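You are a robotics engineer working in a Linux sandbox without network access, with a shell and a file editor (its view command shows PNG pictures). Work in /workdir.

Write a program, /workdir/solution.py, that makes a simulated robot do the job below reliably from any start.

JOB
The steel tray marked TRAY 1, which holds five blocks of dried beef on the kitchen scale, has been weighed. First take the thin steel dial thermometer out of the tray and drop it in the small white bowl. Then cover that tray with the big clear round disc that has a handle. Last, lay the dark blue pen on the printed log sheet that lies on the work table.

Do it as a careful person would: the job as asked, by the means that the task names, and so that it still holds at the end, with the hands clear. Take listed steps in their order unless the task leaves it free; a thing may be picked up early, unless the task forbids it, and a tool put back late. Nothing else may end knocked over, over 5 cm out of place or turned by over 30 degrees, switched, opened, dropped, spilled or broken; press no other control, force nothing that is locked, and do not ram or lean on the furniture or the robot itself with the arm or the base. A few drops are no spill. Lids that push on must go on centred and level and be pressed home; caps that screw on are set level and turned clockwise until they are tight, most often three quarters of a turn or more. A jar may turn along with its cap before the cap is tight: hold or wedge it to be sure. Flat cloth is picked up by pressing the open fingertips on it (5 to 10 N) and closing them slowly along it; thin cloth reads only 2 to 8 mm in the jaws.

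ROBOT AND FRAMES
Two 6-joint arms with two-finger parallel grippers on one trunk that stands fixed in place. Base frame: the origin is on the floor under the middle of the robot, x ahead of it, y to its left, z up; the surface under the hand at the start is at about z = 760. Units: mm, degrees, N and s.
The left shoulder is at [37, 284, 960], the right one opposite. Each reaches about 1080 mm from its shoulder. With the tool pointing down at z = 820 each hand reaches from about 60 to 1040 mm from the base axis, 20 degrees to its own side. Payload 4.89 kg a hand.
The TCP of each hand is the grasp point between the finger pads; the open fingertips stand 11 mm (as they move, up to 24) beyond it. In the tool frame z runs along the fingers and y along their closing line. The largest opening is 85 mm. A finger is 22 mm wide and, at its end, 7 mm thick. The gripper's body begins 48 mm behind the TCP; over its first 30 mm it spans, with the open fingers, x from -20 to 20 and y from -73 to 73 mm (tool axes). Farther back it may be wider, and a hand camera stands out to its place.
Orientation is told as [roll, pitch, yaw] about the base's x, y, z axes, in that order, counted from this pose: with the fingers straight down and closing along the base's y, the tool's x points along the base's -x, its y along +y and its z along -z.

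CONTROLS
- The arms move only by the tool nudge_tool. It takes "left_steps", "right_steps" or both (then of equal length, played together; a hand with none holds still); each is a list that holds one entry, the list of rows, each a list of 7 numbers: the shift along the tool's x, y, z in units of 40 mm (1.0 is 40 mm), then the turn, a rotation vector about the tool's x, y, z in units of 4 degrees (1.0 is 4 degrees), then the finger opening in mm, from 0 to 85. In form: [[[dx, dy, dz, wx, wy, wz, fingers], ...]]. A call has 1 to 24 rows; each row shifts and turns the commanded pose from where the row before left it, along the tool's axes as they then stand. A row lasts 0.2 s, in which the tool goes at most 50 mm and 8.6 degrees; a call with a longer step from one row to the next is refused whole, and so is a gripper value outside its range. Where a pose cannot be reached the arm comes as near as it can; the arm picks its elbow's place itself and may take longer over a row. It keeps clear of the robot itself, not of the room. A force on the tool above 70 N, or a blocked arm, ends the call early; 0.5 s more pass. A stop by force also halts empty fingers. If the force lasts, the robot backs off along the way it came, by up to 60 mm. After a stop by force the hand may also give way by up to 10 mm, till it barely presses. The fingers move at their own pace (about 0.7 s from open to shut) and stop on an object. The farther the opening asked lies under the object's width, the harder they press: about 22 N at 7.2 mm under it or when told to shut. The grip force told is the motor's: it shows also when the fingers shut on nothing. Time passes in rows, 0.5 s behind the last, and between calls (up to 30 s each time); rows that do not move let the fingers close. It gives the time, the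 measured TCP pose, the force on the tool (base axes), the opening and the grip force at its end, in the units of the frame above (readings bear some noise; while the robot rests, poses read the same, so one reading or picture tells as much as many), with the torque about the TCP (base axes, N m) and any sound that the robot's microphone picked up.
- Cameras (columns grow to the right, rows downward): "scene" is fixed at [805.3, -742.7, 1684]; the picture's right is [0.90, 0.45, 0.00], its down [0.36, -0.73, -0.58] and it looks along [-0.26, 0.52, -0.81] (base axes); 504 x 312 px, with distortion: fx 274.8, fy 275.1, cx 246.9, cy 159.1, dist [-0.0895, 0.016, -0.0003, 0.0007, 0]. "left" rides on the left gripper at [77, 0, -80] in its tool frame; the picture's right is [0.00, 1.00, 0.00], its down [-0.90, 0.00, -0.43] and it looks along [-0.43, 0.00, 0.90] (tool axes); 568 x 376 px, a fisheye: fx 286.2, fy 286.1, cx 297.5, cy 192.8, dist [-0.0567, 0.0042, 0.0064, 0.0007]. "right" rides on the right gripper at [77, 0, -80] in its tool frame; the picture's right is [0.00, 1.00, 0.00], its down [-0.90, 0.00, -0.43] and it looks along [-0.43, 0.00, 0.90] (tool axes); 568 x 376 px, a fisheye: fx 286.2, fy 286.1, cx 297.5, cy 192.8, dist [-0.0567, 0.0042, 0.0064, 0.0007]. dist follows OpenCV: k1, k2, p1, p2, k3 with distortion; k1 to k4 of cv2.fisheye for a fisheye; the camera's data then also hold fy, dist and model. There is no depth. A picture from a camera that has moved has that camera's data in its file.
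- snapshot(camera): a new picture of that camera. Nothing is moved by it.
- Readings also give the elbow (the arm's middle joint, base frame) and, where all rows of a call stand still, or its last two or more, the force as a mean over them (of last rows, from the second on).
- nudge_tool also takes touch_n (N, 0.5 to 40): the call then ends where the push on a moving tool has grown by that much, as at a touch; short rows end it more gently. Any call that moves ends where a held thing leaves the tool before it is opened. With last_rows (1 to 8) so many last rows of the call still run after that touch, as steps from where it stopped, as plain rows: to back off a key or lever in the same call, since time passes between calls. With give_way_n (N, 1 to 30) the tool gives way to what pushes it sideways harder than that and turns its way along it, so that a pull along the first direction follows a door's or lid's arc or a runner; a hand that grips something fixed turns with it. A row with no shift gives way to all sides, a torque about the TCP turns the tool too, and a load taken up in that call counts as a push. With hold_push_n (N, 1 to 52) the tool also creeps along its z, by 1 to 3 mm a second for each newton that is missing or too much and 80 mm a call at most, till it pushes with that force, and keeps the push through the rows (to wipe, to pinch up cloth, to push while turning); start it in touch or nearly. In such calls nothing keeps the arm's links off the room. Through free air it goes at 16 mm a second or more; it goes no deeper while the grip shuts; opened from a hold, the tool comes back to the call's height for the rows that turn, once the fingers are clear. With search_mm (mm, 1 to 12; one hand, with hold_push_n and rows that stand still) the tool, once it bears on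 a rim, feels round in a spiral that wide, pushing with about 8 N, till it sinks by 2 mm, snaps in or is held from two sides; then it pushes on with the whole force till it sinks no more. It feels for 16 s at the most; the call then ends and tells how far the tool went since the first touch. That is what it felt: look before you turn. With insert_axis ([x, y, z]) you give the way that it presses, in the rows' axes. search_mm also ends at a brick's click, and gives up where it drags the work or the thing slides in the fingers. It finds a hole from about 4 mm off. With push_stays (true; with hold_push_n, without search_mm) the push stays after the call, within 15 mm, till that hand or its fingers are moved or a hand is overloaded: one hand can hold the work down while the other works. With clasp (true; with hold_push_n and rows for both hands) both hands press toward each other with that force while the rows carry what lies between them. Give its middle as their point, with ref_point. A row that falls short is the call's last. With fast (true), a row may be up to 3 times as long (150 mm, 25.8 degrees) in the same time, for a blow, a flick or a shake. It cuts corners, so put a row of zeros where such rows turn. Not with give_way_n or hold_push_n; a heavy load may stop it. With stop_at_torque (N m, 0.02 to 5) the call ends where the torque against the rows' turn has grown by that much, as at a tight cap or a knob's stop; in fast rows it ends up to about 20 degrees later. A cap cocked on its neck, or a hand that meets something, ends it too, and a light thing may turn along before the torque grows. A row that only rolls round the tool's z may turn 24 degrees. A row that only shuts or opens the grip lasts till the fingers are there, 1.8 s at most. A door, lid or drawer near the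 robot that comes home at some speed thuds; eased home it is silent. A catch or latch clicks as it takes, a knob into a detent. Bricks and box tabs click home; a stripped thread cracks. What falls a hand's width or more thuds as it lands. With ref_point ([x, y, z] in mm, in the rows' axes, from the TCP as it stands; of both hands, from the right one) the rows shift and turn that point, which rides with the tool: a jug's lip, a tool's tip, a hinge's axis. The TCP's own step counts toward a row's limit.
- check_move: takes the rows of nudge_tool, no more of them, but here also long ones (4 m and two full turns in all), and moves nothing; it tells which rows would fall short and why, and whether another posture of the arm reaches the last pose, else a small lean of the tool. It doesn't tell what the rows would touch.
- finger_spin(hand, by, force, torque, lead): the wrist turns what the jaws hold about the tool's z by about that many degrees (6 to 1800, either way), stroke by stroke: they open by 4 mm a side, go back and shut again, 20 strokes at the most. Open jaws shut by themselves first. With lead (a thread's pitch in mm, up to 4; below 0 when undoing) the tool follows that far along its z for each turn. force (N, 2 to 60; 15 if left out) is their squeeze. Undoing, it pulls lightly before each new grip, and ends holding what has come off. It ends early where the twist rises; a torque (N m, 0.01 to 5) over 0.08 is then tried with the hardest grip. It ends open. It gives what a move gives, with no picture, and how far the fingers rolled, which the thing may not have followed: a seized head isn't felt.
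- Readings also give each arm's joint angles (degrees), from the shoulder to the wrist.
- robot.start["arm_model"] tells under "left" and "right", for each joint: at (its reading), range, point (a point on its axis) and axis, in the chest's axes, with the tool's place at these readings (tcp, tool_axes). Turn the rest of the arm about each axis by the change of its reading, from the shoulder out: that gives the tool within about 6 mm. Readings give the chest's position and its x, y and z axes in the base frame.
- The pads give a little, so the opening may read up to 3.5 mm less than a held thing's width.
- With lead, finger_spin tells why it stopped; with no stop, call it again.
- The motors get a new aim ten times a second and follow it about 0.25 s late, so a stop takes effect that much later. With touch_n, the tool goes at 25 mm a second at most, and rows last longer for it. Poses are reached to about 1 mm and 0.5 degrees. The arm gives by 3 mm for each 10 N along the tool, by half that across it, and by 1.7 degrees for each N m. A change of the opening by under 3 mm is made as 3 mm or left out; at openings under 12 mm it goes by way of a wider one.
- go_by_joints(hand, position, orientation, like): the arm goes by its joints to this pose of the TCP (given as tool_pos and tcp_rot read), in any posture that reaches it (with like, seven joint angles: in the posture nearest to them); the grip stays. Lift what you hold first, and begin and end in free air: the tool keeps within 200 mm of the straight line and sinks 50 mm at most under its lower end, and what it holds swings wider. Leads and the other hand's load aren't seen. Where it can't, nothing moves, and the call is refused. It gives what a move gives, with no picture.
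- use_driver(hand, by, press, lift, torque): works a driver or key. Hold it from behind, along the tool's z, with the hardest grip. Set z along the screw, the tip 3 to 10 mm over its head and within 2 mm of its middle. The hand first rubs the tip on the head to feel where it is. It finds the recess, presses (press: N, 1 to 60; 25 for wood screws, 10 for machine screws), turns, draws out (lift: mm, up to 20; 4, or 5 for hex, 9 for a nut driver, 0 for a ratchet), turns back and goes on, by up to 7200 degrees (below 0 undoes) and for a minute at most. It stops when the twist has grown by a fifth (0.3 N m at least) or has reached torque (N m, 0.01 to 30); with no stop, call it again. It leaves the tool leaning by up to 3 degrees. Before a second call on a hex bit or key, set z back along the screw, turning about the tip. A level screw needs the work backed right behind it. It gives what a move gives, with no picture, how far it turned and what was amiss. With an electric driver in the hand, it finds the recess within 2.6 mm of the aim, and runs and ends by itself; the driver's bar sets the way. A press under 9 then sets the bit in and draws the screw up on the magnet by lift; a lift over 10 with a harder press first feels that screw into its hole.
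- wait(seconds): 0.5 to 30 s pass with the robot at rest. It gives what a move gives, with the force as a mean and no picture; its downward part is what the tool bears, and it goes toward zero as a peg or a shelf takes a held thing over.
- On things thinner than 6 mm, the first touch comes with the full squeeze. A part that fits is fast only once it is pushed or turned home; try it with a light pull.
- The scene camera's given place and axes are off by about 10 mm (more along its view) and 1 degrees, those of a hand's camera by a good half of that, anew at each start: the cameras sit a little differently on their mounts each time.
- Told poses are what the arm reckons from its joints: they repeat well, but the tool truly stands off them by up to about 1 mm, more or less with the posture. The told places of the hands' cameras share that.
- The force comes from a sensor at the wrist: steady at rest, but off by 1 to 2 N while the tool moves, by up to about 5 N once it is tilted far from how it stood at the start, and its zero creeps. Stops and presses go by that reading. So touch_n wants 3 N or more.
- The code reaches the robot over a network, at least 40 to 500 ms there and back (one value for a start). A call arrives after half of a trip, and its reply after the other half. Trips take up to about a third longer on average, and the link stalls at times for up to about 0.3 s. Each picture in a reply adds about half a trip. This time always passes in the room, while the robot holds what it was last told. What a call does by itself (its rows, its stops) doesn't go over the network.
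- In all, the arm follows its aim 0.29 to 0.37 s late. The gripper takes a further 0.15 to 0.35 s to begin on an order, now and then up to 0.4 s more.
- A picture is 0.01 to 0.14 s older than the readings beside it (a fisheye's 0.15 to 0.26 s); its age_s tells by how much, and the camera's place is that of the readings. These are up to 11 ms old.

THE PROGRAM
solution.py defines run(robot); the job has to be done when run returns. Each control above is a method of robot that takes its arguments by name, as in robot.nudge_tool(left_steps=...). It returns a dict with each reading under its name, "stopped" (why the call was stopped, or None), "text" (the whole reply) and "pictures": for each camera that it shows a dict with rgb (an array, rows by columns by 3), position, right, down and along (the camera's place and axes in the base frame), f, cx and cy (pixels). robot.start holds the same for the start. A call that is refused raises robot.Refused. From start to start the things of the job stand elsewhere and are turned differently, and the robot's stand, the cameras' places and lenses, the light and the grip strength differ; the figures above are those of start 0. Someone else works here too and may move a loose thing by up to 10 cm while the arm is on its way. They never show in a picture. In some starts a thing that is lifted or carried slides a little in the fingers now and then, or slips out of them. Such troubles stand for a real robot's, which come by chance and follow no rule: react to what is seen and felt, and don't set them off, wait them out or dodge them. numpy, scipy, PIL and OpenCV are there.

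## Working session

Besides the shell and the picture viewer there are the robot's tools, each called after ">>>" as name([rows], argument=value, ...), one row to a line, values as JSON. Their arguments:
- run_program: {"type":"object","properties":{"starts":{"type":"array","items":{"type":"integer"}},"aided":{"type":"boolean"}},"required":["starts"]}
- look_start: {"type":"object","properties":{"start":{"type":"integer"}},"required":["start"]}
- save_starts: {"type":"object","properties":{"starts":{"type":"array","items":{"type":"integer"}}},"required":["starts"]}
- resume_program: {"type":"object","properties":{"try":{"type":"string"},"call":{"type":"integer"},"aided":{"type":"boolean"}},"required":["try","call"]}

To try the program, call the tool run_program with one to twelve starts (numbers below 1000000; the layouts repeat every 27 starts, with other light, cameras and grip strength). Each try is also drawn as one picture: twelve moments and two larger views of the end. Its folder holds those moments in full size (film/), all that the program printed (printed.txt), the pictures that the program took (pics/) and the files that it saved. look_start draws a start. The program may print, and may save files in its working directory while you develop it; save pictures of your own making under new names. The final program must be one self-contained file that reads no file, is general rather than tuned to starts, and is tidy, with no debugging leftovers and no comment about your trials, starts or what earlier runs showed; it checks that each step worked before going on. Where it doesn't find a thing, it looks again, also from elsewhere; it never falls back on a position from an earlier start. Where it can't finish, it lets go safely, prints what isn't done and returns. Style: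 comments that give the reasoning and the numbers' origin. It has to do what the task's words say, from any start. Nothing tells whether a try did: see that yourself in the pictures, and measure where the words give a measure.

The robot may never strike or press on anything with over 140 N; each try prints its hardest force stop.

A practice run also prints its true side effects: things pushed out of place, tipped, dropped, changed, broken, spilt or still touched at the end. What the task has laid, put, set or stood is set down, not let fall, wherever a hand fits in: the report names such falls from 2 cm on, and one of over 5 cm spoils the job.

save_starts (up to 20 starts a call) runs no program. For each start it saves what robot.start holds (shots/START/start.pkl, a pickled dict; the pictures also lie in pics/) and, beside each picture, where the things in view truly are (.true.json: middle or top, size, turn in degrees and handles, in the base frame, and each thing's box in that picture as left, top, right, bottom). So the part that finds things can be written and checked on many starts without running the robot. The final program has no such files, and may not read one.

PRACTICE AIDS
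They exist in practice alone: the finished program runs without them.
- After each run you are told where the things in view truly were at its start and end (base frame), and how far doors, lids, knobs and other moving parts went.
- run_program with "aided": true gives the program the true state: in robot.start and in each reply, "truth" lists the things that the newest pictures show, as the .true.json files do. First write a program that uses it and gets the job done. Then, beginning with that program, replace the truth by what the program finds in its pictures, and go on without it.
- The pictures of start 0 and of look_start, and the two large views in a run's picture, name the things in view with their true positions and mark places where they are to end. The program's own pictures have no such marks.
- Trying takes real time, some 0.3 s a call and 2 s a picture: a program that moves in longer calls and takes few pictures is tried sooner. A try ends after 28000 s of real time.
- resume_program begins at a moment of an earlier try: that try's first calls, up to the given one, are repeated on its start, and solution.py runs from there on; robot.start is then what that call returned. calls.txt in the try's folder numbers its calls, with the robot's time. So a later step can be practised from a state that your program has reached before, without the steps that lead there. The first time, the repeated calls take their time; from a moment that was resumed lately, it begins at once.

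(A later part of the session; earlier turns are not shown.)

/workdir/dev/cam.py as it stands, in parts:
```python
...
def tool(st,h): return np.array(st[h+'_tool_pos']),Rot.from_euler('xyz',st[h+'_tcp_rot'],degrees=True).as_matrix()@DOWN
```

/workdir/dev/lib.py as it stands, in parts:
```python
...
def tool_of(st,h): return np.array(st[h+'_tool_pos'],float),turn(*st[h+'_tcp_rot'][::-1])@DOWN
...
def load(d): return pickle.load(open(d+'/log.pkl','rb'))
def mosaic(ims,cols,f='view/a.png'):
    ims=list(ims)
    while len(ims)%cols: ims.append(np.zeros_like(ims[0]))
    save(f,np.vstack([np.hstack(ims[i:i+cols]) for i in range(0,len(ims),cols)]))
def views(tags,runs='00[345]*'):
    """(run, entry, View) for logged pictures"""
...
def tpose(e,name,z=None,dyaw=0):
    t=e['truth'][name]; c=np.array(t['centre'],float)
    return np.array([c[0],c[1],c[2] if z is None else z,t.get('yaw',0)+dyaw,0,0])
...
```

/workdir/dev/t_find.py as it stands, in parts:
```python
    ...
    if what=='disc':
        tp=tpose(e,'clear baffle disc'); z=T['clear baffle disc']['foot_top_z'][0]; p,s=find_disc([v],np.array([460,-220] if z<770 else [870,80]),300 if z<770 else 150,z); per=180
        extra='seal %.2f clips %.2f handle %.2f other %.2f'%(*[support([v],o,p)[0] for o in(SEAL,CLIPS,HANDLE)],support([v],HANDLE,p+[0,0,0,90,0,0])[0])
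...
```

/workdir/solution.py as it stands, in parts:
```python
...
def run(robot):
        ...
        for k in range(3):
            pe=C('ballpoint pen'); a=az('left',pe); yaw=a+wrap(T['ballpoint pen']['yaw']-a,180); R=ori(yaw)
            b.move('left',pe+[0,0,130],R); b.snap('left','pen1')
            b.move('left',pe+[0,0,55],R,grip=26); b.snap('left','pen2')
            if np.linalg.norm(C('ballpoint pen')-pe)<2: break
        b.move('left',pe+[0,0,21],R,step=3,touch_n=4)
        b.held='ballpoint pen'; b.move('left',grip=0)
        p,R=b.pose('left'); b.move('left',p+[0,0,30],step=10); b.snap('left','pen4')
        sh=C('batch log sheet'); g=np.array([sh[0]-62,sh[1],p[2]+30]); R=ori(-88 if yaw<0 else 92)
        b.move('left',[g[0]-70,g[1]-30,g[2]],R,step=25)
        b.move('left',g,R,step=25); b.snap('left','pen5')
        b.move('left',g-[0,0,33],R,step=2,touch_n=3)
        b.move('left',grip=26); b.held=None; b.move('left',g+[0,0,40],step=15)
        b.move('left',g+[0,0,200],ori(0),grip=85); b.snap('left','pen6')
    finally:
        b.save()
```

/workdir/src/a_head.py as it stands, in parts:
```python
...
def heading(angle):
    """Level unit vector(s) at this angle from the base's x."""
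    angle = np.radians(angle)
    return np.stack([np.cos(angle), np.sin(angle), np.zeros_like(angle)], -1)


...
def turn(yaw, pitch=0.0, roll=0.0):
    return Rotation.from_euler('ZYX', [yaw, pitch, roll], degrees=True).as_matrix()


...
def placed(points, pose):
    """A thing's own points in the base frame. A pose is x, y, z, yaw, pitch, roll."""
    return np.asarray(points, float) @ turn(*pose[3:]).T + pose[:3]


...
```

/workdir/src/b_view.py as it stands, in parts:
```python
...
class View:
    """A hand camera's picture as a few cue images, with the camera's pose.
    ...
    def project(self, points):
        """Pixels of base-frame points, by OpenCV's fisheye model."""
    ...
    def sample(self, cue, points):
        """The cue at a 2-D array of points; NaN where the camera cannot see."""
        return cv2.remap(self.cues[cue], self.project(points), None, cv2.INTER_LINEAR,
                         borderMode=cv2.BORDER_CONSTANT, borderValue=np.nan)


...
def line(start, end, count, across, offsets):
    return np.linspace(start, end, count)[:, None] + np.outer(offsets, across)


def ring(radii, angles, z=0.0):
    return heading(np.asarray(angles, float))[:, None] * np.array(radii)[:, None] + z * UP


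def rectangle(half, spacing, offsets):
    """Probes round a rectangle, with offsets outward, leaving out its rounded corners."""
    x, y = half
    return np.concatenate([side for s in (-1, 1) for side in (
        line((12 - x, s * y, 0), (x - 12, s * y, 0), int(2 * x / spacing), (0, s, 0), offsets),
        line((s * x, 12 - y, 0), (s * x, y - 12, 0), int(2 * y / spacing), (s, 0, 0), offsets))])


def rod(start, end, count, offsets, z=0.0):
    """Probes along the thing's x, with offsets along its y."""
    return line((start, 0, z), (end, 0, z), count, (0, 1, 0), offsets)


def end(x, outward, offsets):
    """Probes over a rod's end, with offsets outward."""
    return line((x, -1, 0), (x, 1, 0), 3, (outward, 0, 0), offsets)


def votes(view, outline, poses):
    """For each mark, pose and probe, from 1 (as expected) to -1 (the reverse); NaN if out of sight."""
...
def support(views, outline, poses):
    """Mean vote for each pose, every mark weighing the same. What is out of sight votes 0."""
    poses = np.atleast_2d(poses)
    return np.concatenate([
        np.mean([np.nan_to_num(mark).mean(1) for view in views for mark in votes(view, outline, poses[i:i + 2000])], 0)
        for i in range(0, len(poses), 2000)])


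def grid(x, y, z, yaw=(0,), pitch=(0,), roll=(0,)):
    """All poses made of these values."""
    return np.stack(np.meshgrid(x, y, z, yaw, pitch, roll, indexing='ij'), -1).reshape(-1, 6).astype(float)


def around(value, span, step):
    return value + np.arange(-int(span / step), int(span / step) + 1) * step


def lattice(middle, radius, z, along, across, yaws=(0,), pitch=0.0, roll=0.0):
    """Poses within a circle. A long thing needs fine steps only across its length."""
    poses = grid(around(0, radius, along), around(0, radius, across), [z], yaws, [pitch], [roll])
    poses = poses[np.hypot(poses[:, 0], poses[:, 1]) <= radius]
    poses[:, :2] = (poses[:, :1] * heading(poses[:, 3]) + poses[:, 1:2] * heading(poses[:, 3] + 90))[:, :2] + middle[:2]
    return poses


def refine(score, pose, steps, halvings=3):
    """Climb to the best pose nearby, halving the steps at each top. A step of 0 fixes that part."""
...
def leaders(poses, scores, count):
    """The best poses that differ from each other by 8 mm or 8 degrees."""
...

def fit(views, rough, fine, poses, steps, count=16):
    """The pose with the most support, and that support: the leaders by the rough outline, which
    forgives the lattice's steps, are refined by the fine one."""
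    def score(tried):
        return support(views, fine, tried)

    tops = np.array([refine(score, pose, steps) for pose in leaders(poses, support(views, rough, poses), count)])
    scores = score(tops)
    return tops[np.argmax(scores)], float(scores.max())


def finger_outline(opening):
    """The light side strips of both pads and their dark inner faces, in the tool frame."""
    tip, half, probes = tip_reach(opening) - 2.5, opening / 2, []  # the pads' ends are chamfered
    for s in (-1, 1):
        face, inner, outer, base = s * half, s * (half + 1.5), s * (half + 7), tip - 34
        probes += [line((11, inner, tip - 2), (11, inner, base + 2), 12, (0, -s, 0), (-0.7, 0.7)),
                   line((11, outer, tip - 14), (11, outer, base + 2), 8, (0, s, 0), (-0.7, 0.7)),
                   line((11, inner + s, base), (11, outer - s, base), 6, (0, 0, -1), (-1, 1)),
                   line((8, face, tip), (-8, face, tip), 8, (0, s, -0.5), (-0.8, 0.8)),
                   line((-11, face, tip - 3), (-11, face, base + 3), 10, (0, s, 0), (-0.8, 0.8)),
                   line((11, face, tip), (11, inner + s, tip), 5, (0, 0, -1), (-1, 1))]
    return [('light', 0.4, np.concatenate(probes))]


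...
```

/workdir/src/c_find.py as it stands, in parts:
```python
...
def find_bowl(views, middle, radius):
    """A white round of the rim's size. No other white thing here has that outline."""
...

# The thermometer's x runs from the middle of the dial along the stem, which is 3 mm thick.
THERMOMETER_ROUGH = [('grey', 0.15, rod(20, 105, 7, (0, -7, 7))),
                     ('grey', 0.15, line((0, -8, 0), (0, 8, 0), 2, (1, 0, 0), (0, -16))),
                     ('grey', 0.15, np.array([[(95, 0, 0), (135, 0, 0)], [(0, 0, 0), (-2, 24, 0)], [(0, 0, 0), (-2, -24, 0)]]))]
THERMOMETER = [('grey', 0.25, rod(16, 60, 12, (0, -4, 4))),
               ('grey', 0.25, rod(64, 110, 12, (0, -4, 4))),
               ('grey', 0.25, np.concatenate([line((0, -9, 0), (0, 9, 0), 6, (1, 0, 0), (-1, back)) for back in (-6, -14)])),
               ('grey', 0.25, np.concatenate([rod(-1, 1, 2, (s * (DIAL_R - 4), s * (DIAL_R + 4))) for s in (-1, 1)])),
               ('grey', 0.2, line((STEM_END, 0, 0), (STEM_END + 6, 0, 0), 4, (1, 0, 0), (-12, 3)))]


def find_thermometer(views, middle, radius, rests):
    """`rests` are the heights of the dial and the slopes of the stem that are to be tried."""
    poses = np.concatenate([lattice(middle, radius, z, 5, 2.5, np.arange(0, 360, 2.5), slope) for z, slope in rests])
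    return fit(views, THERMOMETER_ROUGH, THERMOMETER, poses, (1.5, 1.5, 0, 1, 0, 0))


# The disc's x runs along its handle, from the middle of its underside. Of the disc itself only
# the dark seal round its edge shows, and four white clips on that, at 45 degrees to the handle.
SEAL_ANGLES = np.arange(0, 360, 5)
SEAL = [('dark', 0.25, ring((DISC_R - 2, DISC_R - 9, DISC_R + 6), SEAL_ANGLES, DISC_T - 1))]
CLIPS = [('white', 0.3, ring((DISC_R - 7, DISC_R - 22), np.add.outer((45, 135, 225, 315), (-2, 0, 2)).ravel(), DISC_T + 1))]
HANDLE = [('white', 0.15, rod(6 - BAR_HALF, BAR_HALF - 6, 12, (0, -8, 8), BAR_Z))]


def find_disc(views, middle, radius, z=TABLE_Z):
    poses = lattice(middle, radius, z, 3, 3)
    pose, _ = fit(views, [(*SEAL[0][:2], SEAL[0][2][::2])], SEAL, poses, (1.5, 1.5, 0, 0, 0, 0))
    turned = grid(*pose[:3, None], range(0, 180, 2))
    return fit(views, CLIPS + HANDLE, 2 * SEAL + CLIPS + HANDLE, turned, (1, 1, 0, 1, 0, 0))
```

View /workdir/view/a.png

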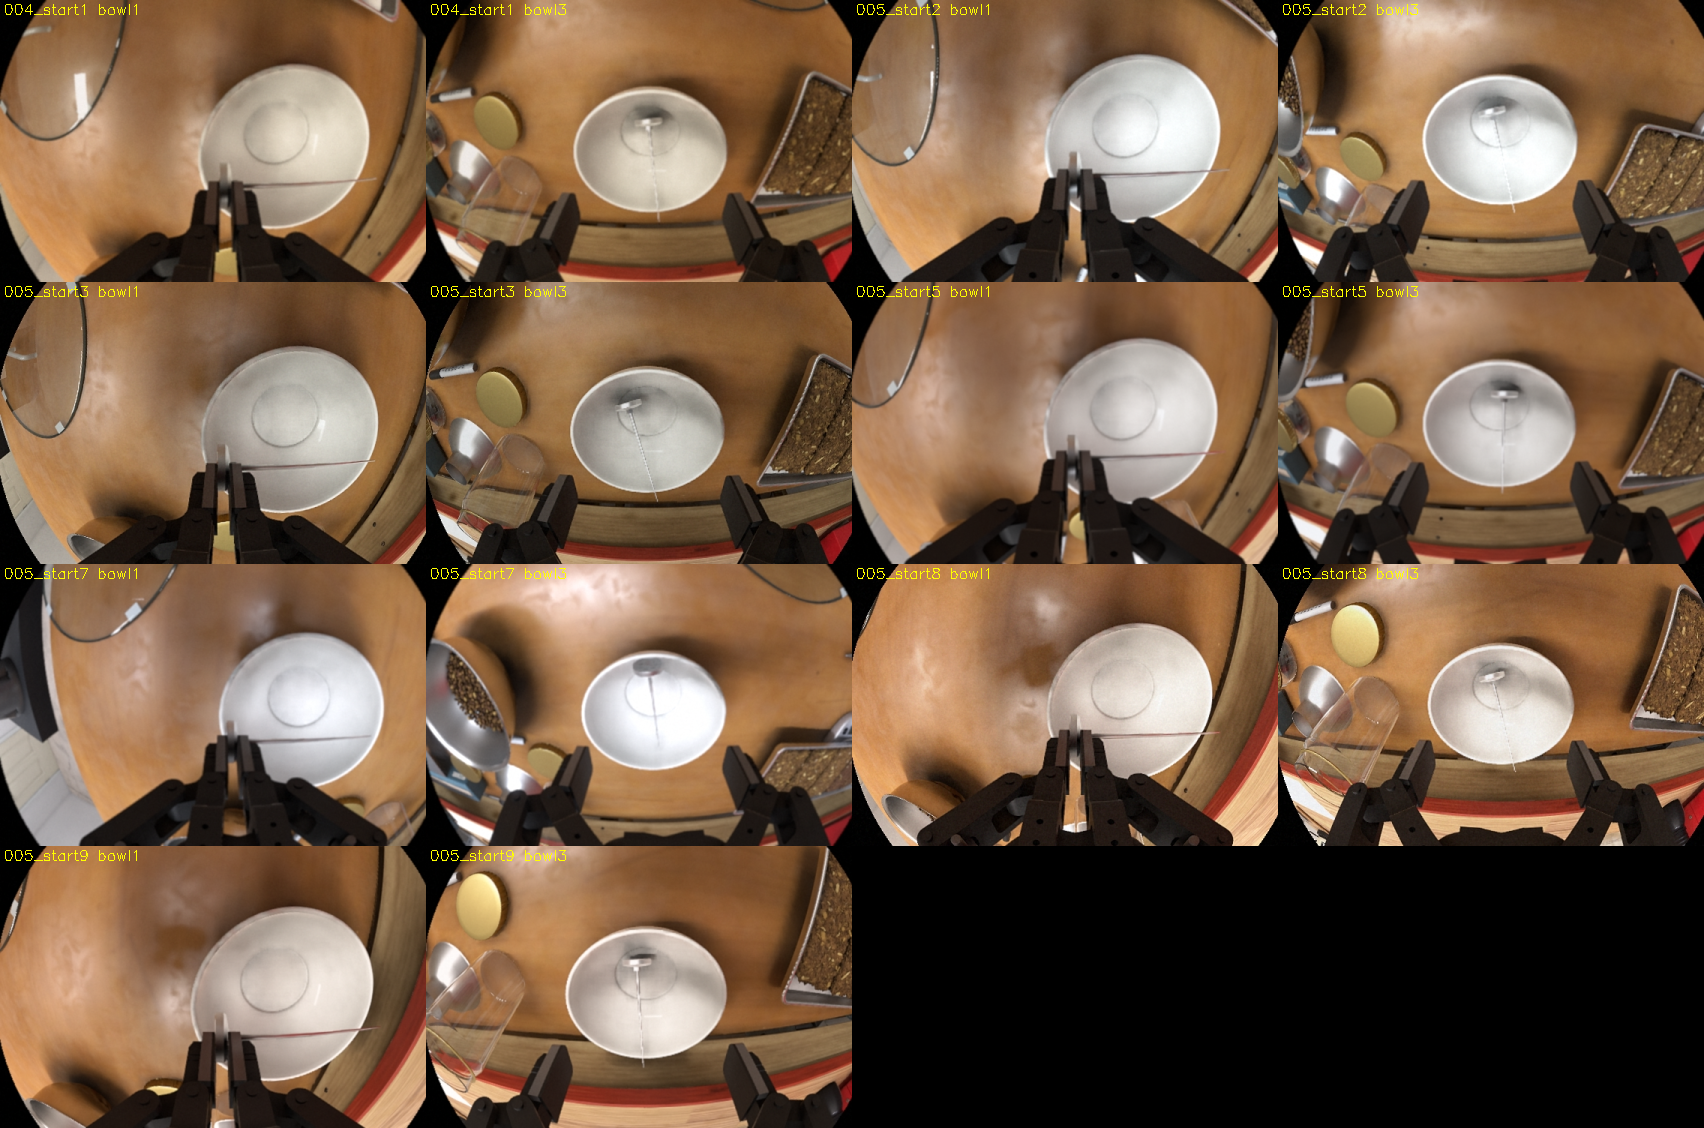

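```bash
cd /workdir; python - <<'E'
s=open('/workdir/src/c_find.py').read()
a=s.index("# The thermometer's x")
s=s[:a]+'''# The thermometer's x runs from the middle of the dial along the stem, which is 3 mm thick.
THERMOMETER_ROUGH = [('grey', 0.15, rod(20, 105, 7, (0, -7, 7))),
                     ('grey', 0.15, line((0, -8, 0), (0, 8, 0), 2, (1, 0, 0), (0, -16))),
                     ('grey', 0.15, np.array([[(90, 0, 0), (150, 0, 0)], [(0, 0, 0), (-2, 24, 0)], [(0, 0, 0), (-2, -24, 0)]]))]
THERMOMETER = [('grey', 0.25, rod(16, 60, 12, (0, -4, 4))),
               ('grey', 0.25, rod(64, 110, 12, (0, -4, 4))),
               ('grey', 0.25, np.concatenate([line((0, -9, 0), (0, 9, 0), 6, (1, 0, 0), (-1, back)) for back in (-6, -14)])),
               ('grey', 0.25, np.concatenate([rod(-1, 1, 2, (s * (DIAL_R - 4), s * (DIAL_R + 4))) for s in (-1, 1)])),
               ('grey', 0.2, line((STEM_END, 0, 0), (STEM_END + 6, 0, 0), 4, (1, 0, 0), (-12, 3)))]


def dark_patch(view, bowl):
    """How much darker than its surroundings the darkest patch in the bowl is. The empty bowl is
    shaded smoothly, so closing over 35 mm leaves it as it is, but fills in a dial and its shadow."""
    x, y = np.meshgrid(around(0, BOWL_R, 1), around(0, BOWL_R, 1))
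    light = view.sample('light', bowl[:3] + np.stack([x, y, 0 * x], -1))
    inside = (np.hypot(x, y) < BOWL_R - 7) & np.isfinite(light)
    weight = cv2.GaussianBlur(inside.astype(np.float32), (0, 0), 2.5)
    light = cv2.GaussianBlur(np.where(inside, light, 0), (0, 0), 2.5) / np.maximum(weight, 1e-3)
    round_patch = cv2.getStructuringElement(cv2.MORPH_ELLIPSE, (35, 35))
    closed = cv2.erode(cv2.dilate(np.where(inside, light, 0), round_patch), round_patch)
    return float(np.where(inside, closed - light, 0).max())


# The disc's x runs along the bar of its handle, from the bar's middle. Of the disc itself only
# the dark seal round its edge shows, and four white clips on that, at 45 degrees to the handle.
SEAL = [('dark', 0.25, ring((DISC_R - 2, DISC_R - 9, DISC_R + 6), range(0, 360, 5), DISC_T - 1 - BAR_Z))]
CLIPS = [('white', 0.3, ring((DISC_R - 7, DISC_R - 22), np.add.outer((45, 135, 225, 315), (-2, 0, 2)).ravel(), DISC_T + 1 - BAR_Z))]
HANDLE = [('white', 0.15, rod(6 - BAR_HALF, BAR_HALF - 6, 12, (0, -8, 8)))]
DISC = 2 * SEAL + CLIPS + HANDLE
'''
open('/workdir/src/c_find.py','w').write(s)
E
python - <<'E'
exec(open('dev/lib.py').read())
o={}
for d,e,v in views('bowlview,th1,bowl3,disc7,trayview'):
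    b=tpose(e,'small bowl',828); p,s=find_bowl([v],b,30)
    if s>0.6: o.setdefault(e['tag'],[]).append(round(dark_patch(v,p),2))
print(o)
grip={}
for d,e,v in views('disc2,disc4,disc5,disc6','00[45]*'):
    T=e['truth']['clear baffle disc']; tool=tool_of(e['st'],'left')
    if e['tag']=='disc2':
        p=tpose(e,'clear baffle disc',790.5); t=(tool[0]+38*tool[1][:,2],tool[1]); R=turn(p[3]); grip[d]=((p[:3]-t[0])@t[1],t[1].T@R); continue
    g=grip[d]; nom=np.r_[tool[0]+tool[1]@g[0],Rotation.from_matrix(tool[1]@g[1]).as_euler('ZYX',degrees=True)]
    G=grid(around(0,16,4),[0],around(-6,8,4),[0],around(0,15,3),around(0,15,3)); G[:,:3]=G[:,:3]@turn(nom[3]).T
    t0=time.time()
    O=4*SEAL+CLIPS+HANDLE
    p,s=fit([v],SEAL,O,nom+G,(1,1,1,1,1,1),count=3)
    c=placed([0,0,-13],p); tilt=np.degrees(np.arccos(turn(*p[3:])[2,2]))
    print(d,e['tag'],'nom %.2f fit %.2f'%(support([v],O,nom)[0],s),'shift',((p-nom)[:3]@turn(nom[3])).round(0),(p-nom)[3:].round(1),'err',(c-T['centre']).round(0),'tilt %.1f true %d'%(tilt,T['tilt']),'nomerr',(placed([0,0,-13],nom)-T['centre']).round(0),'%.1fs'%(time.time()-t0))
E
```

```text
{'bowlview': [0.04, 0.04, 0.05, 0.04, 0.06, 0.04], 'trayview': [0.08, 0.11, 0.07, 0.11, 0.03, 0.06], 'th1': [0.09, 0.12, 0.07, 0.1], 'bowl3': [0.65, 0.56, 0.49, 0.86, 0.27, 0.41, 0.66], 'disc7': [0.17, 0.15, 0.21, 0.13, 0.04, 0.11]}
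004_start1 disc4 nom -0.06 fit 0.26 shift [18. -1. -6.] [3.8 3.6 0. ] err [-16.   2.  -4.] tilt 4.1 true 0 nomerr [1. 1. 3.] 1.4s
004_start1 disc5 nom -0.04 fit 0.25 shift [17. -2. -6.] [1.5 3.  0. ] err [-15.  -6.  -4.] tilt 3.4 true 0 nomerr [1. 1. 2.] 1.9s
004_start1 disc6 nom -0.04 fit 0.25 shift [ 16.   1. -16.] [1.2 6.4 0.2] err [-11.  -5.  -4.] tilt 7.0 true 4 nomerr [ 2.  3. 11.] 1.6s
005_start2 disc4 nom -0.07 fit 0.36 shift [  9.   2. -10.] [-3.2  3.3 -0.2] err [-7.  1. -4.] tilt 3.7 true 0 nomerr [1. 1. 6.] 2.3s
005_start2 disc5 nom -0.07 fit 0.36 shift [  8.   2. -14.] [-0.5  1.9  0. ] err [-5. -4. -3.] tilt 2.0 true 1 nomerr [-0.  2. 11.] 1.4s
005_start2 disc6 nom -0.04 fit 0.33 shift [  5.  -0. -14.] [1.2 1.  0.8] err [-5.  0. -3.] tilt 1.9 true 0 nomerr [-1.  3. 11.] 1.5s
005_start3 disc4 nom 0.15 fit 0.25 shift [ -5.  -1. -11.] [-2.8 -1.5 -4. ] err [ -4.   1. -12.] tilt 3.6 true 0 nomerr [ 1.  2. -0.] 1.9s
005_start3 disc5 nom 0.11 fit 0.25 shift [ 6. -2. -3.] [-1.1  0.9 -0.9] err [ 6.  3. -3.] tilt 1.1 true 0 nomerr [-1.  1. -1.] 1.5s
005_start3 disc6 nom 0.15 fit 0.19 shift [-2. -2.  3.] [ 0.1 -0.8  1. ] err [-1. -2.  3.] tilt 1.6 true 0 nomerr [0. 0. 0.] 1.5s
005_start5 disc4 nom -0.02 fit 0.25 shift [ 7.  1. -4.] [0.6 1.2 0. ] err [-7.  0. -2.] tilt 1.3 true 0 nomerr [-0. -0.  2.] 2.1s
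005_start5 disc5 nom -0.01 fit 0.21 shift [12.  1. -5.] [-0.1  3.1 -0.1] err [-11.  -5.  -4.] tilt 3.3 true 0 nomerr [-1.  0.  1.] 1.8s
005_start5 disc6 nom 0.04 fit 0.24 shift [13. -0. -4.] [0.6 3.1 0.5] err [-12.  -5.  -3.] tilt 3.3 true 0 nomerr [-1. -0.  2.] 1.5s
005_start7 disc4 nom -0.08 fit 0.26 shift [  9.  -2. -18.] [-3.1  2.4 -4.8] err [  8.  -4. -16.] tilt 5.3 true 0 nomerr [-0.  0.  2.] 2.4s
005_start7 disc5 nom -0.04 fit 0.19 shift [ 2. -0. -4.] [0.  0.1 0. ] err [ 2.  1. -3.] tilt 0.1 true 0 nomerr [0. 0. 1.] 1.4s
005_start7 disc6 nom -0.05 fit 0.24 shift [-13.  -1.  -5.] [ 0.  -4.5  0.2] err [-10.  -8.  -4.] tilt 4.5 true 0 nomerr [-0. -0.  1.] 1.8s
005_start8 disc4 nom 0.06 fit 0.24 shift [-10.  -2.  -8.] [-0.1 -3.1  2.1] err [-3.  9. -8.] tilt 3.8 true 0 nomerr [-0. -1. -1.] 1.5s
005_start8 disc5 nom 0.00 fit 0.27 shift [-11.   1.  -3.] [-2.  -2.5  0. ] err [-7.  7. -3.] tilt 2.4 true 0 nomerr [-0. -1. -0.] 1.5s
005_start8 disc6 nom 0.07 fit 0.27 shift [-10.  -1.  -3.] [ 0.  -2.1  0.2] err [-6.  5. -3.] tilt 2.3 true 0 nomerr [ 0. -1. -0.] 1.6s
005_start9 disc4 nom 0.18 fit 0.25 shift [-12.  -2.  -2.] [ 0.  -2.8  0.2] err [-11.  -3.  -3.] tilt 3.0 true 0 nomerr [-0.  0. -0.] 1.6s
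005_start9 disc5 nom 0.16 fit 0.24 shift [-2.  2. -2.] [ 0.2  0.3 -1.1] err [-3. -0. -2.] tilt 0.6 true 0 nomerr [-0. -1.  0.] 1.8s
005_start9 disc6 nom 0.15 fit 0.22 shift [-11.   1.  -2.] [ 0.  -2.8 -0.5] err [-8. -7. -2.] tilt 2.8 true 0 nomerr [-0. -1.  0.] 1.5s
```

```bash
cd /workdir; python - <<'E'
exec(open('dev/lib.py').read())
ims=[]
for d,e,v in views('disc1,disc2,disc4','005_start[359]'):
    T=e['truth']['clear baffle disc']; p=tpose(e,'clear baffle disc'); p[2]=T['foot_top_z'][0]+6
    a=np.arange(0,360,0.25); r=np.arange(135,170,0.333)
    P=placed(heading(a)[None]*r[:,None,None],p)
    im=cv2.remap(np.asarray(e['pic']['rgb']),v.project(P),None,cv2.INTER_LINEAR)
    for rr in(150,156): im[int((rr-135)*3),::6]=(255,0,0)
    cv2.putText(im,d+e['tag'],(3,12),0,0.4,(255,255,0),1)
    ims.append(im)
mosaic(ims,1)
E
```

```text
(no output)
```

View /workdir/view/a.png

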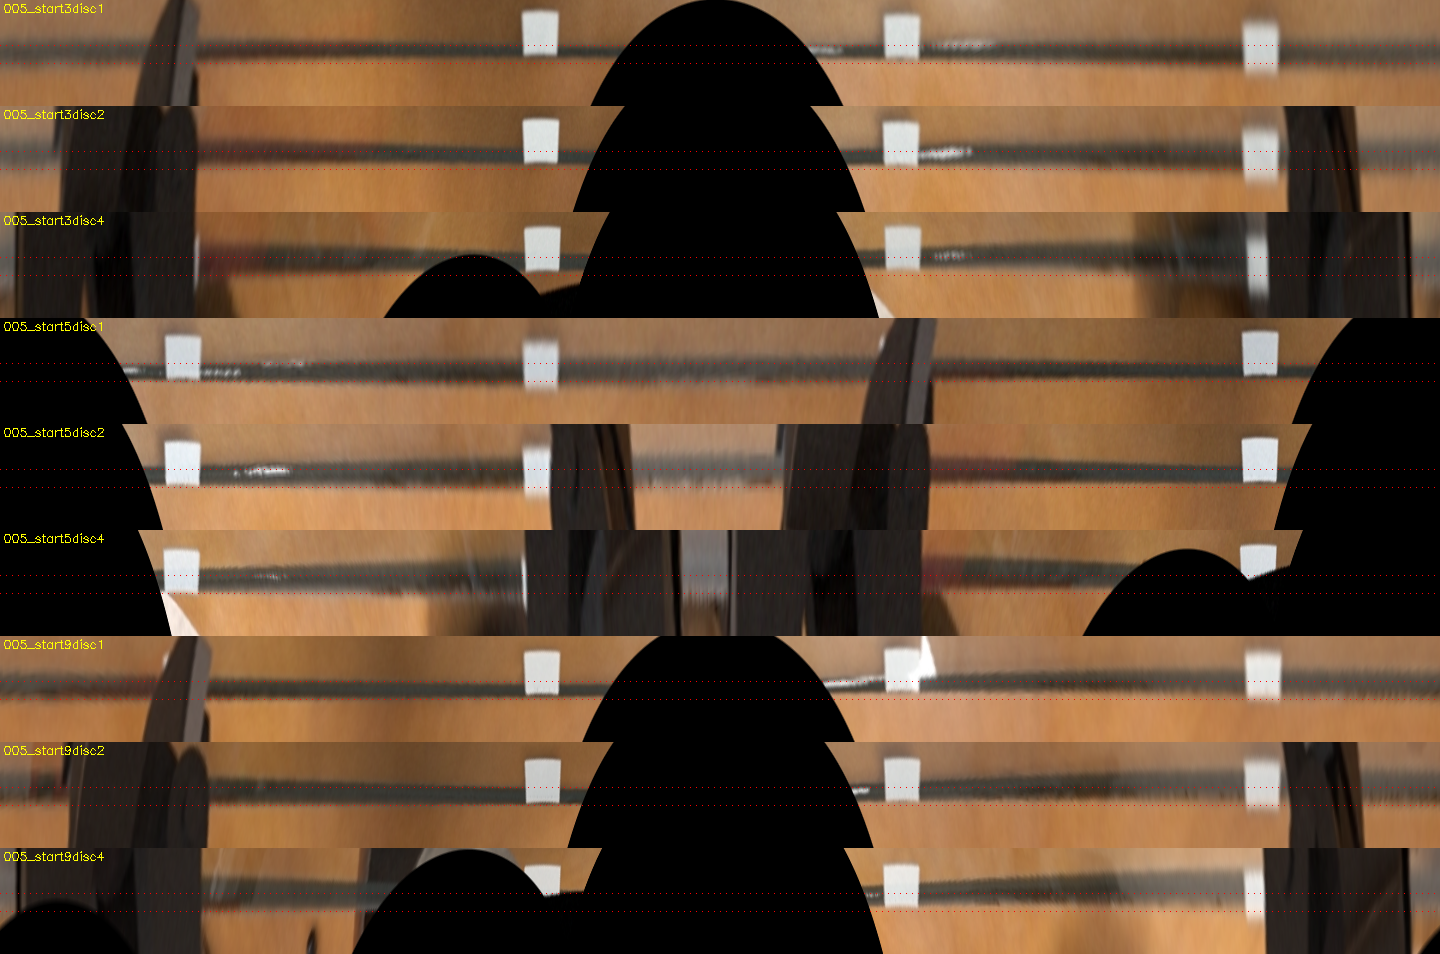

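```bash
cd /workdir; python - <<'E'
exec(open('dev/lib.py').read())
D=[]
for d,e,v in views('discview,disc1,disc2,disc4','005_start[35789]'):
    T=e['truth']['clear baffle disc']; p=tpose(e,'clear baffle disc'); p[2]=T['foot_top_z'][0]+30.5; D.append((v,p))
for z in(1,2,3,4,5,6):
    print(z,[ '%.2f'%np.mean([support([v],[('dark',0.25,ring((r,r-8,r+8),range(0,360,5),z-30.5))],p)[0] for v,p in D]) for r in(151,152,153,154,155,156)])
SEAL=[('dark',0.25,ring((153,145,161),range(0,360,5),3.5-30.5))]
def clips(z=7.-30.5):
    c=np.array([[(147,y,z),(135,y,z)] for y in(-7,0,7)]+[[(r,s*8,z),(r,s*14,z)] for r in(143,147) for s in(-1,1)]+[[(143,y,z),(137,y,z)] for y in(-5,5)])
    return [('white',0.3,np.concatenate([c@turn(a).T for a in(45,135,225,315)]))]
CLIPS=clips()
print('clips',np.mean([support([v],CLIPS,p)[0] for v,p in D]))
grip={}
for d,e,v in views('disc2,disc4,disc5,disc6','00[45]*'):
    T=e['truth']['clear baffle disc']; tool=tool_of(e['st'],'left')
    if e['tag']=='disc2':
        p=tpose(e,'clear baffle disc',790.5); t=(tool[0]+38*tool[1][:,2],tool[1]); R=turn(p[3]); grip[d]=((p[:3]-t[0])@t[1],t[1].T@R); continue
    g=grip[d]; nom=np.r_[tool[0]+tool[1]@g[0],Rotation.from_matrix(tool[1]@g[1]).as_euler('ZYX',degrees=True)]
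    G=grid(around(0,16,4),[0],around(-6,8,4),[0],around(0,15,3),around(0,15,3)); G[:,:3]=G[:,:3]@turn(nom[3]).T
    t0=time.time()
    O=2*SEAL+CLIPS
    p,s=fit([v],O,O,nom+G,(1,1,1,0,1,1),count=3)
    c=placed([0,0,-13],p); tilt=np.degrees(np.arccos(turn(*p[3:])[2,2]))
    print(d,e['tag'],'nom %.2f fit %.2f'%(support([v],O,nom)[0],s),'shift',((p-nom)[:3]@turn(nom[3])).round(0),(p-nom)[3:].round(1),'err',(c-T['centre']).round(0),'tilt %.1f true %d'%(tilt,T['tilt']),'nomerr',(placed([0,0,-13],nom)-T['centre']).round(0),'%.1fs'%(time.time()-t0))
E
```

```text
1 ['-0.08', '0.14', '0.30', '0.38', '0.43', '0.44']
2 ['0.11', '0.30', '0.39', '0.44', '0.46', '0.43']
3 ['0.28', '0.39', '0.44', '0.47', '0.46', '0.37']
4 ['0.38', '0.44', '0.46', '0.47', '0.41', '0.22']
5 ['0.42', '0.45', '0.46', '0.42', '0.27', '0.00']
6 ['0.42', '0.44', '0.41', '0.30', '0.07', '-0.16']
clips 0.57096475
004_start1 disc4 nom 0.02 fit 0.23 shift [ 2. -1. -4.] [ 0.  -0.8  0. ] err [-0.  2. -1.] tilt 0.5 true 0 nomerr [1. 1. 3.] 0.5s
004_start1 disc5 nom 0.02 fit 0.22 shift [ 3. -2. -3.] [ 0.  -0.2  0. ] err [-3.  1. -1.] tilt 0.4 true 0 nomerr [1. 1. 2.] 0.4s
004_start1 disc6 nom -0.04 fit 0.27 shift [  0.   2. -12.] [0.  4.  0.5] err [ 3.  2. -1.] tilt 4.7 true 4 nomerr [ 2.  3. 11.] 0.5s
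005_start2 disc4 nom -0.11 fit 0.35 shift [ 2. -1. -7.] [ 0.  -0.8  0.5] err [-1.  2. -1.] tilt 0.7 true 0 nomerr [1. 1. 6.] 0.6s
005_start2 disc5 nom -0.14 fit 0.37 shift [  0.   0. -10.] [0.  0.8 0. ] err [-0.  1.  1.] tilt 0.9 true 1 nomerr [-0.  2. 11.] 0.5s
005_start2 disc6 nom -0.13 fit 0.34 shift [  2.  -1. -12.] [ 0.  -1.   0.9] err [-3.  3. -1.] tilt 1.6 true 0 nomerr [-1.  3. 11.] 0.5s
005_start3 disc4 nom 0.16 fit 0.35 shift [-0. -1. -0.] [ 0. -1. -1.] err [ 1.  1. -1.] tilt 0.9 true 0 nomerr [ 1.  2. -0.] 0.5s
005_start3 disc5 nom 0.14 fit 0.22 shift [ 0.  4. -6.] [ 0.   1.1 -4.1] err [-2.  4. -7.] tilt 3.9 true 0 nomerr [-1.  1. -1.] 0.5s
005_start3 disc6 nom 0.05 fit 0.25 shift [-1.  5. -6.] [ 0.   0.9 -4.1] err [-3.  3. -6.] tilt 3.8 true 0 nomerr [0. 0. 0.] 0.5s
005_start5 disc4 nom 0.22 fit 0.23 shift [-1. -1. -1.] [0.  0.5 0.5] err [1. 0. 1.] tilt 0.7 true 0 nomerr [-0. -0.  2.] 0.6s
005_start5 disc5 nom 0.17 fit 0.19 shift [ 0.  2. -1.] [0.  0.5 0. ] err [-0. -2. -0.] tilt 0.8 true 0 nomerr [-1.  0.  1.] 0.5s
005_start5 disc6 nom 0.19 fit 0.22 shift [ -1.  -2. -10.] [ 0.  -0.4  4. ] err [ 0.  2. -9.] tilt 3.7 true 0 nomerr [-1. -0.  2.] 0.5s
005_start7 disc4 nom 0.15 fit 0.20 shift [ 1. -0. -2.] [ 0.  -0.6  0. ] err [ 1. -0. -1.] tilt 0.5 true 0 nomerr [-0.  0.  2.] 0.5s
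005_start7 disc5 nom 0.09 fit 0.20 shift [-1. -2. -2.] [ 0.  -0.5  0.2] err [ 0. -2. -2.] tilt 0.7 true 0 nomerr [0. 0. 1.] 0.4s
005_start7 disc6 nom 0.14 fit 0.22 shift [-1. -3. -2.] [ 0.  -1.6  0.5] err [ 1. -2. -1.] tilt 1.6 true 0 nomerr [-0. -0.  1.] 0.5s
005_start8 disc4 nom 0.16 fit 0.26 shift [ 1. -2. -4.] [0.  0.  2.2] err [-2. -2. -5.] tilt 2.3 true 0 nomerr [-0. -1. -1.] 0.5s
005_start8 disc5 nom 0.22 fit 0.26 shift [-0.  2. -1.] [ 0.  -0.9 -0.2] err [ 1. -0. -1.] tilt 0.9 true 0 nomerr [-0. -1. -0.] 0.4s
005_start8 disc6 nom 0.26 fit 0.29 shift [ 0.  1. -0.] [ 0.  -0.9 -0.2] err [ 2. -0. -1.] tilt 1.0 true 0 nomerr [ 0. -1. -0.] 0.5s
005_start9 disc4 nom 0.22 fit 0.22 shift [ 1.  2. -6.] [ 0.   0.8 -3. ] err [ 0.  1. -7.] tilt 2.6 true 0 nomerr [-0.  0. -0.] 0.4s
005_start9 disc5 nom 0.19 fit 0.22 shift [-1. -3. -1.] [ 0.  -0.2  0. ] err [ 2. -4. -1.] tilt 0.7 true 0 nomerr [-0. -1.  0.] 0.5s
005_start9 disc6 nom 0.18 fit 0.18 shift [ 0.  2. -4.] [ 0.   1.  -2.6] err [-1. -0. -3.] tilt 2.2 true 0 nomerr [-0. -1.  0.] 0.5s
```

```bash
cd /workdir; cat > src/a_head.py <<'E'
"""Thermometer from the tray into the bowl, clear disc onto the tray, pen onto the log sheet.

The right hand moves the thermometer, the left hand the disc and the pen. Everything is found
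with the hand cameras, by fitting the known outline of each thing to the pictures. Each step
looks closely before it grips, checks the grip after every move, looks at its result, and starts
over from what it then sees if the result is not right.

Units: mm, degrees, N. Places are in the base frame unless said otherwise. A thing's pose is
x, y, z, yaw, pitch, roll; a tool pose is a pair (place, axes as columns); a grip is a tool pose
in the frame of the thing that it holds.
"""
import itertools
from collections import namedtuple

import cv2
import numpy as np
from scipy.spatial.transform import Rotation

# Sizes of the things, and heights at which they rest, as measured on them.
TABLE_Z = 760.0
TRAY_HALF = (260.0, 102.0)    # half length and half width, over the rim
TRAY_FOOT_Z, TRAY_Z = 796.0, 817.0  # top of the scale, top of the tray's rim
SCALE_HALF, SCALE_SHIFT = (76.0, 106.0), 48.0  # the scale's keys stick out in front of the tray
BOWL_R, BOWL_Z = 75.0, 828.0  # outer edge of the rim
DIAL_R, STEM_END = 14.5, 119.0  # thermometer: from the dial's middle to its edge, to the stem's point
DISC_R, DISC_T = 156.0, 6.0
BAR_Z, BAR_HALF = 30.5, 40.0  # disc's handle: axis of the bar over the underside, half its span
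PEN_HALF, PEN_R = 78.0, 5.0
SHEET_HALF = (139.5, 108.0)   # US letter

UP = np.array([0.0, 0.0, 1.0])
DOWN = np.diag([-1.0, 1.0, -1.0])  # tool axes at roll = pitch = yaw = 0


class Unfinished(Exception):
    """The job cannot go on; the text says why."""


class Slipped(Exception):
    """What a hand carried has left its fingers."""


# ---------------------------------------------------------------- geometry

def heading(angle):
    """Level unit vector(s) at this angle from the base's x."""
    angle = np.radians(angle)
    return np.stack([np.cos(angle), np.sin(angle), np.zeros_like(angle)], -1)


def bearing(vector):
    return float(np.degrees(np.arctan2(vector[1], vector[0])))


def wrap(angle, period=360.0):
    return (angle + period / 2) % period - period / 2


def apart(a, b):
    """Level distance between two places."""
    return float(np.hypot(a[0] - b[0], a[1] - b[1]))


def turn(yaw, pitch=0.0, roll=0.0):
    return Rotation.from_euler('ZYX', [yaw, pitch, roll], degrees=True).as_matrix()


def tipping(lean):
    """The turn that swings a downward direction towards the level vector `lean`, by its length."""
    return Rotation.from_rotvec(np.cross(lean, UP), degrees=True).as_matrix()


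def yaw_and_lean(axes):
    """Splits tool axes so that they are tipping(lean) @ turn(yaw) @ DOWN."""
    lean = heading(bearing(axes[:, 2])) * np.degrees(np.arccos(np.clip(-axes[2, 2], -1, 1)))
    return bearing(-tipping(lean).T @ axes[:, 0]), lean


def pose_of(place, axes):
    return np.r_[place, Rotation.from_matrix(axes).as_euler('ZYX', degrees=True)]


def placed(points, pose):
    """A thing's own points in the base frame."""
    return np.asarray(points, float) @ turn(*pose[3:]).T + pose[:3]


def own(points, pose):
    """Base-frame points in a thing's own frame."""
    return (np.asarray(points, float) - pose[:3]) @ turn(*pose[3:])


def tool_for(pose, grip):
    """Where the tool is when the thing that it holds has this pose."""
    return placed(grip[0], pose), turn(*pose[3:]) @ grip[1]


def grip_on(pose, tool):
    return own(tool[0], pose), turn(*pose[3:]).T @ tool[1]


def held_pose(tool, grip):
    axes = tool[1] @ grip[1].T
    return pose_of(tool[0] - axes @ grip[0], axes)


def shifted(tool, shift):
    return tool[0] + shift, tool[1]


def backed(tool, distance):
    """The tool drawn back along its fingers."""
    return shifted(tool, -distance * tool[1][:, 2])


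def outside(points, pose, half, corner=0.0):
    """Level distance of points from a rectangle with rounded corners; below 0 inside it."""
    over = np.abs(own(points, pose)[..., :2]) - half + corner
    return np.linalg.norm(np.maximum(over, 0), axis=-1) + np.minimum(over.max(-1), 0) - corner


def box_corners(*ranges):
    return np.array(list(itertools.product(*ranges)), float)


def tip_reach(opening):
    """How far the fingertips stand beyond the TCP: they swing on 57.5 mm links, from 11 mm when
    open to 24 mm when shut."""
    return np.sqrt(57.5 ** 2 - (opening / 2 - 5.7) ** 2) - 33.0
E
python - <<'E'
s=open('/workdir/src/b_view.py').read()
a=s.index('def fit('); b=s.index('def finger_outline')
s=s[:a]+'''def agreement(views, outline, pose):
    """Like support, but over what is in sight, as long as that is half of a mark or more."""
    marks = [np.concatenate(mark, 1) for mark in zip(*(votes(view, outline, pose[None]) for view in views))]
    return float(np.mean([np.nansum(mark) / max(np.isfinite(mark).sum(), mark.size / 2) for mark in marks]))


def fit(views, rough, fine, poses, steps, count=16):
    """The pose with the most support, and its agreement: the leaders by the rough outline, which
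    forgives the lattice's steps, are refined by the fine one."""
    def score(tried):
        return support(views, fine, tried)

    tops = np.array([refine(score, pose, steps) for pose in leaders(poses, support(views, rough, poses), count)])
    best = tops[np.argmax(score(tops))]
    return best, agreement(views, fine, best)


'''+s[b:]
s=s.replace("def lattice(middle, radius, z, along, across, yaws=(0,), pitch=0.0, roll=0.0):","def lattice(middle, radius, z, along, across, yaws=(0,), pitch=0.0):").replace("[z], yaws, [pitch], [roll])","[z], yaws, [pitch])")
open('/workdir/src/b_view.py','w').write(s)
E
cat > src/c_find.py <<'E'


# ---------------------------------------------------------------- finding the things
# Each finder searches a circle and gives the best pose with its agreement, from about 0 (nothing
# there) to 1. Offsets come from the things' widths; the rough ones also span the lattice's steps.
# `possible` tells which poses make sense among the things already known.

def find_tray(views, middle, radius):
    """The steel rim, 6 mm wide: greyer than the table outside it and the beef inside it.
    The tray's x runs along it and its y away from the robot."""
    rough = [('grey', 0.25, rectangle(TRAY_HALF, 45, (-5, beside))) for beside in (14, -50)]
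    fine = [('grey', 0.25, rectangle(TRAY_HALF, 12, (-3, 4))), ('light', 0.4, rectangle(TRAY_HALF, 12, (-3, -10)))]
    return fit(views, rough, fine, lattice(middle, radius, TRAY_Z, 10, 6, range(-180, 0, 3)), (3, 3, 0, 1, 0, 0))


def find_bowl(views, middle, radius):
    """A white round of the rim's size. The mixing bowl is larger, the lids are smaller."""
    angles = np.arange(0, 360, 7.5)
    rough = [('white', 0.3, ring((BOWL_R - 8, BOWL_R + 14), angles[::2]))]
    fine = [('white', 0.3, ring((BOWL_R - 2.5, BOWL_R + 2.5), angles)),
            ('white', 0.3, ring((BOWL_R - 15, BOWL_R + 25), angles[::3]))]
    return fit(views, rough, fine, lattice(middle, radius, BOWL_Z, 6, 6), (2, 2, 0, 0, 0, 0))


def find_sheet(views, middle, radius):
    """A white rectangle of the sheet's size, with its axes as the tray's, which hides part of it."""
    rough = [('white', 0.3, rectangle(SHEET_HALF, 30, (-12, 12)))]
    fine = [('white', 0.3, rectangle(SHEET_HALF, 10, (-3, 3)))]
    return fit(views, rough, fine, lattice(middle, radius, TABLE_Z, 12, 12, range(-180, 0, 5)), (4, 4, 0, 2, 0, 0))


def find_pen(views, middle, radius, possible):
    """The pen's x runs from its steel point over a black grip (-59 to -24) to the blue barrel.
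    The marker, whose barrel is white, and dark cracks lack that change from black to blue."""
    rough = [('dark', 0.4, rod(-50, 68, 6, (0, -12, 12))), ('grey', 0.3, rod(-10, 55, 3, (0, -12, 12)))]
    fine = [('dark', 0.5, np.concatenate([rod(-56, 60, 14, (s * 2.5, s * 8)) for s in (-1, 1)])),
            ('dark', 0.5, rod(-56, 74, 14, (0, -11, 11))),
            ('dark', 0.5, np.concatenate([end(-59, -1, (-4, 6)), end(PEN_HALF, 1, (-4, 5))])),
            ('grey', 0.15, line((-50, 0, 0), (-30, 0, 0), 4, (1, 0, 0), (60, 0)))]
    poses = lattice(middle, radius, TABLE_Z + PEN_R, 15, 5, range(0, 360, 4))
    return fit(views, rough, fine, poses[possible(poses)], (3, 3, 0, 2, 0, 0))


def find_thermometer(views, middle, radius, possible):
    """The thermometer's x runs from the middle of the dial along the stem, which is 3 mm thick.

    It is sought level on the tray's rim, and on the table, where the dial props it up by 6 degrees.
    A second view from another side tells the true height and slope, should it lie otherwise.
    """
    ends = np.array([[(90, 0, 0), (150, 0, 0)], [(0, 0, 0), (-2, 24, 0)], [(0, 0, 0), (-2, -24, 0)]])
    rough = [('grey', 0.15, rod(20, 105, 7, (0, -7, 7))),
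             ('grey', 0.15, line((0, -8, 0), (0, 8, 0), 2, (1, 0, 0), (0, -16))),
             ('grey', 0.15, ends)]
    fine = [('grey', 0.25, rod(16, 60, 12, (0, -4, 4))),
            ('grey', 0.25, rod(64, 110, 12, (0, -4, 4))),
            ('grey', 0.25, np.concatenate([line((0, -9, 0), (0, 9, 0), 6, (1, 0, 0), (-1, x)) for x in (-6, -14)])),
            ('grey', 0.25, np.concatenate([rod(-1, 1, 2, (s * (DIAL_R - 4), s * (DIAL_R + 4))) for s in (-1, 1)])),
            ('grey', 0.2, line((STEM_END, 0, 0), (STEM_END + 6, 0, 0), 4, (1, 0, 0), (-12, 3)))]
    found = []
    for z, slope in ((TRAY_Z + 2, 0), (TABLE_Z + DIAL_R, 6)):
        poses = lattice(middle, radius, z, 5, 2.5, range(0, 360, 3), slope)
        pose, _ = fit(views[:1], rough, fine, poses[possible(poses)], (1.5, 1.5, 0, 1, 0, 0))
        pose, seen = fit(views, fine, fine, pose[None], (1, 1, 0, 0.5, 0, 0))
        found.append((pose, seen))
        if len(views) > 1:
            pose, seen = fit(views, fine, fine, along_rays(views[0], pose), (1, 1, 1, 0.5, 1, 0), count=3)
            found.append((pose, seen - 0.08))  # two more free numbers always fit a little better
    return max(found, key=lambda result: result[1])


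def along_rays(view, pose):
    """All poses of the thermometer that look like this one from that camera."""
    rays = placed([(0, 0, 0), (100, 0, 0)], pose) - view.place
    heights = box_corners(np.arange(TABLE_Z, BOWL_Z + 15, 2), np.arange(TABLE_Z, BOWL_Z + 25, 3))
    dial, stem = (view.place + rays * ((heights - view.place[2]) / rays[:, 2])[..., None]).transpose(1, 0, 2)
    x, y, z = (stem - dial).T
    return np.column_stack([dial, np.degrees([np.arctan2(y, x), -np.arctan2(z, np.hypot(x, y)), 0 * x]).T])


def dark_patch(view, bowl):
    """How much darker than its surroundings the darkest patch in the bowl is. The empty bowl is
    shaded smoothly, so closing over 35 mm leaves it as it is, but fills in a dial and its shadow."""
    x, y = np.meshgrid(around(0, BOWL_R, 1), around(0, BOWL_R, 1))
    light = view.sample('light', bowl[:3] + np.stack([x, y, 0 * x], -1))
    inside = (np.hypot(x, y) < BOWL_R - 7) & np.isfinite(light)
    weight = cv2.GaussianBlur(inside.astype(np.float32), (0, 0), 2.5)
    light = cv2.GaussianBlur(np.where(inside, light, 0), (0, 0), 2.5) / np.maximum(weight, 1e-3)
    patch = cv2.getStructuringElement(cv2.MORPH_ELLIPSE, (35, 35))
    closed = cv2.morphologyEx(np.where(inside, light, 0), cv2.MORPH_CLOSE, patch)
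    return float(np.where(inside, closed - light, 0).max())


# The disc's x runs along the bar of its handle, from the bar's middle. Of the disc itself only the
# dark seal round its edge shows, and four white clips (14 by 22 mm) at 45 degrees to the handle.
SEAL = [('dark', 0.25, ring((DISC_R - 2, DISC_R - 10, DISC_R + 6), range(0, 360, 5), DISC_T / 2 - BAR_Z))]
CLIP = np.array([[(146, y), (135, y)] for y in (-7, -3, 3, 7)]
                + [[(x, 8 * s), (x, 14 * s)] for x in (143, 147) for s in (-1, 1)])
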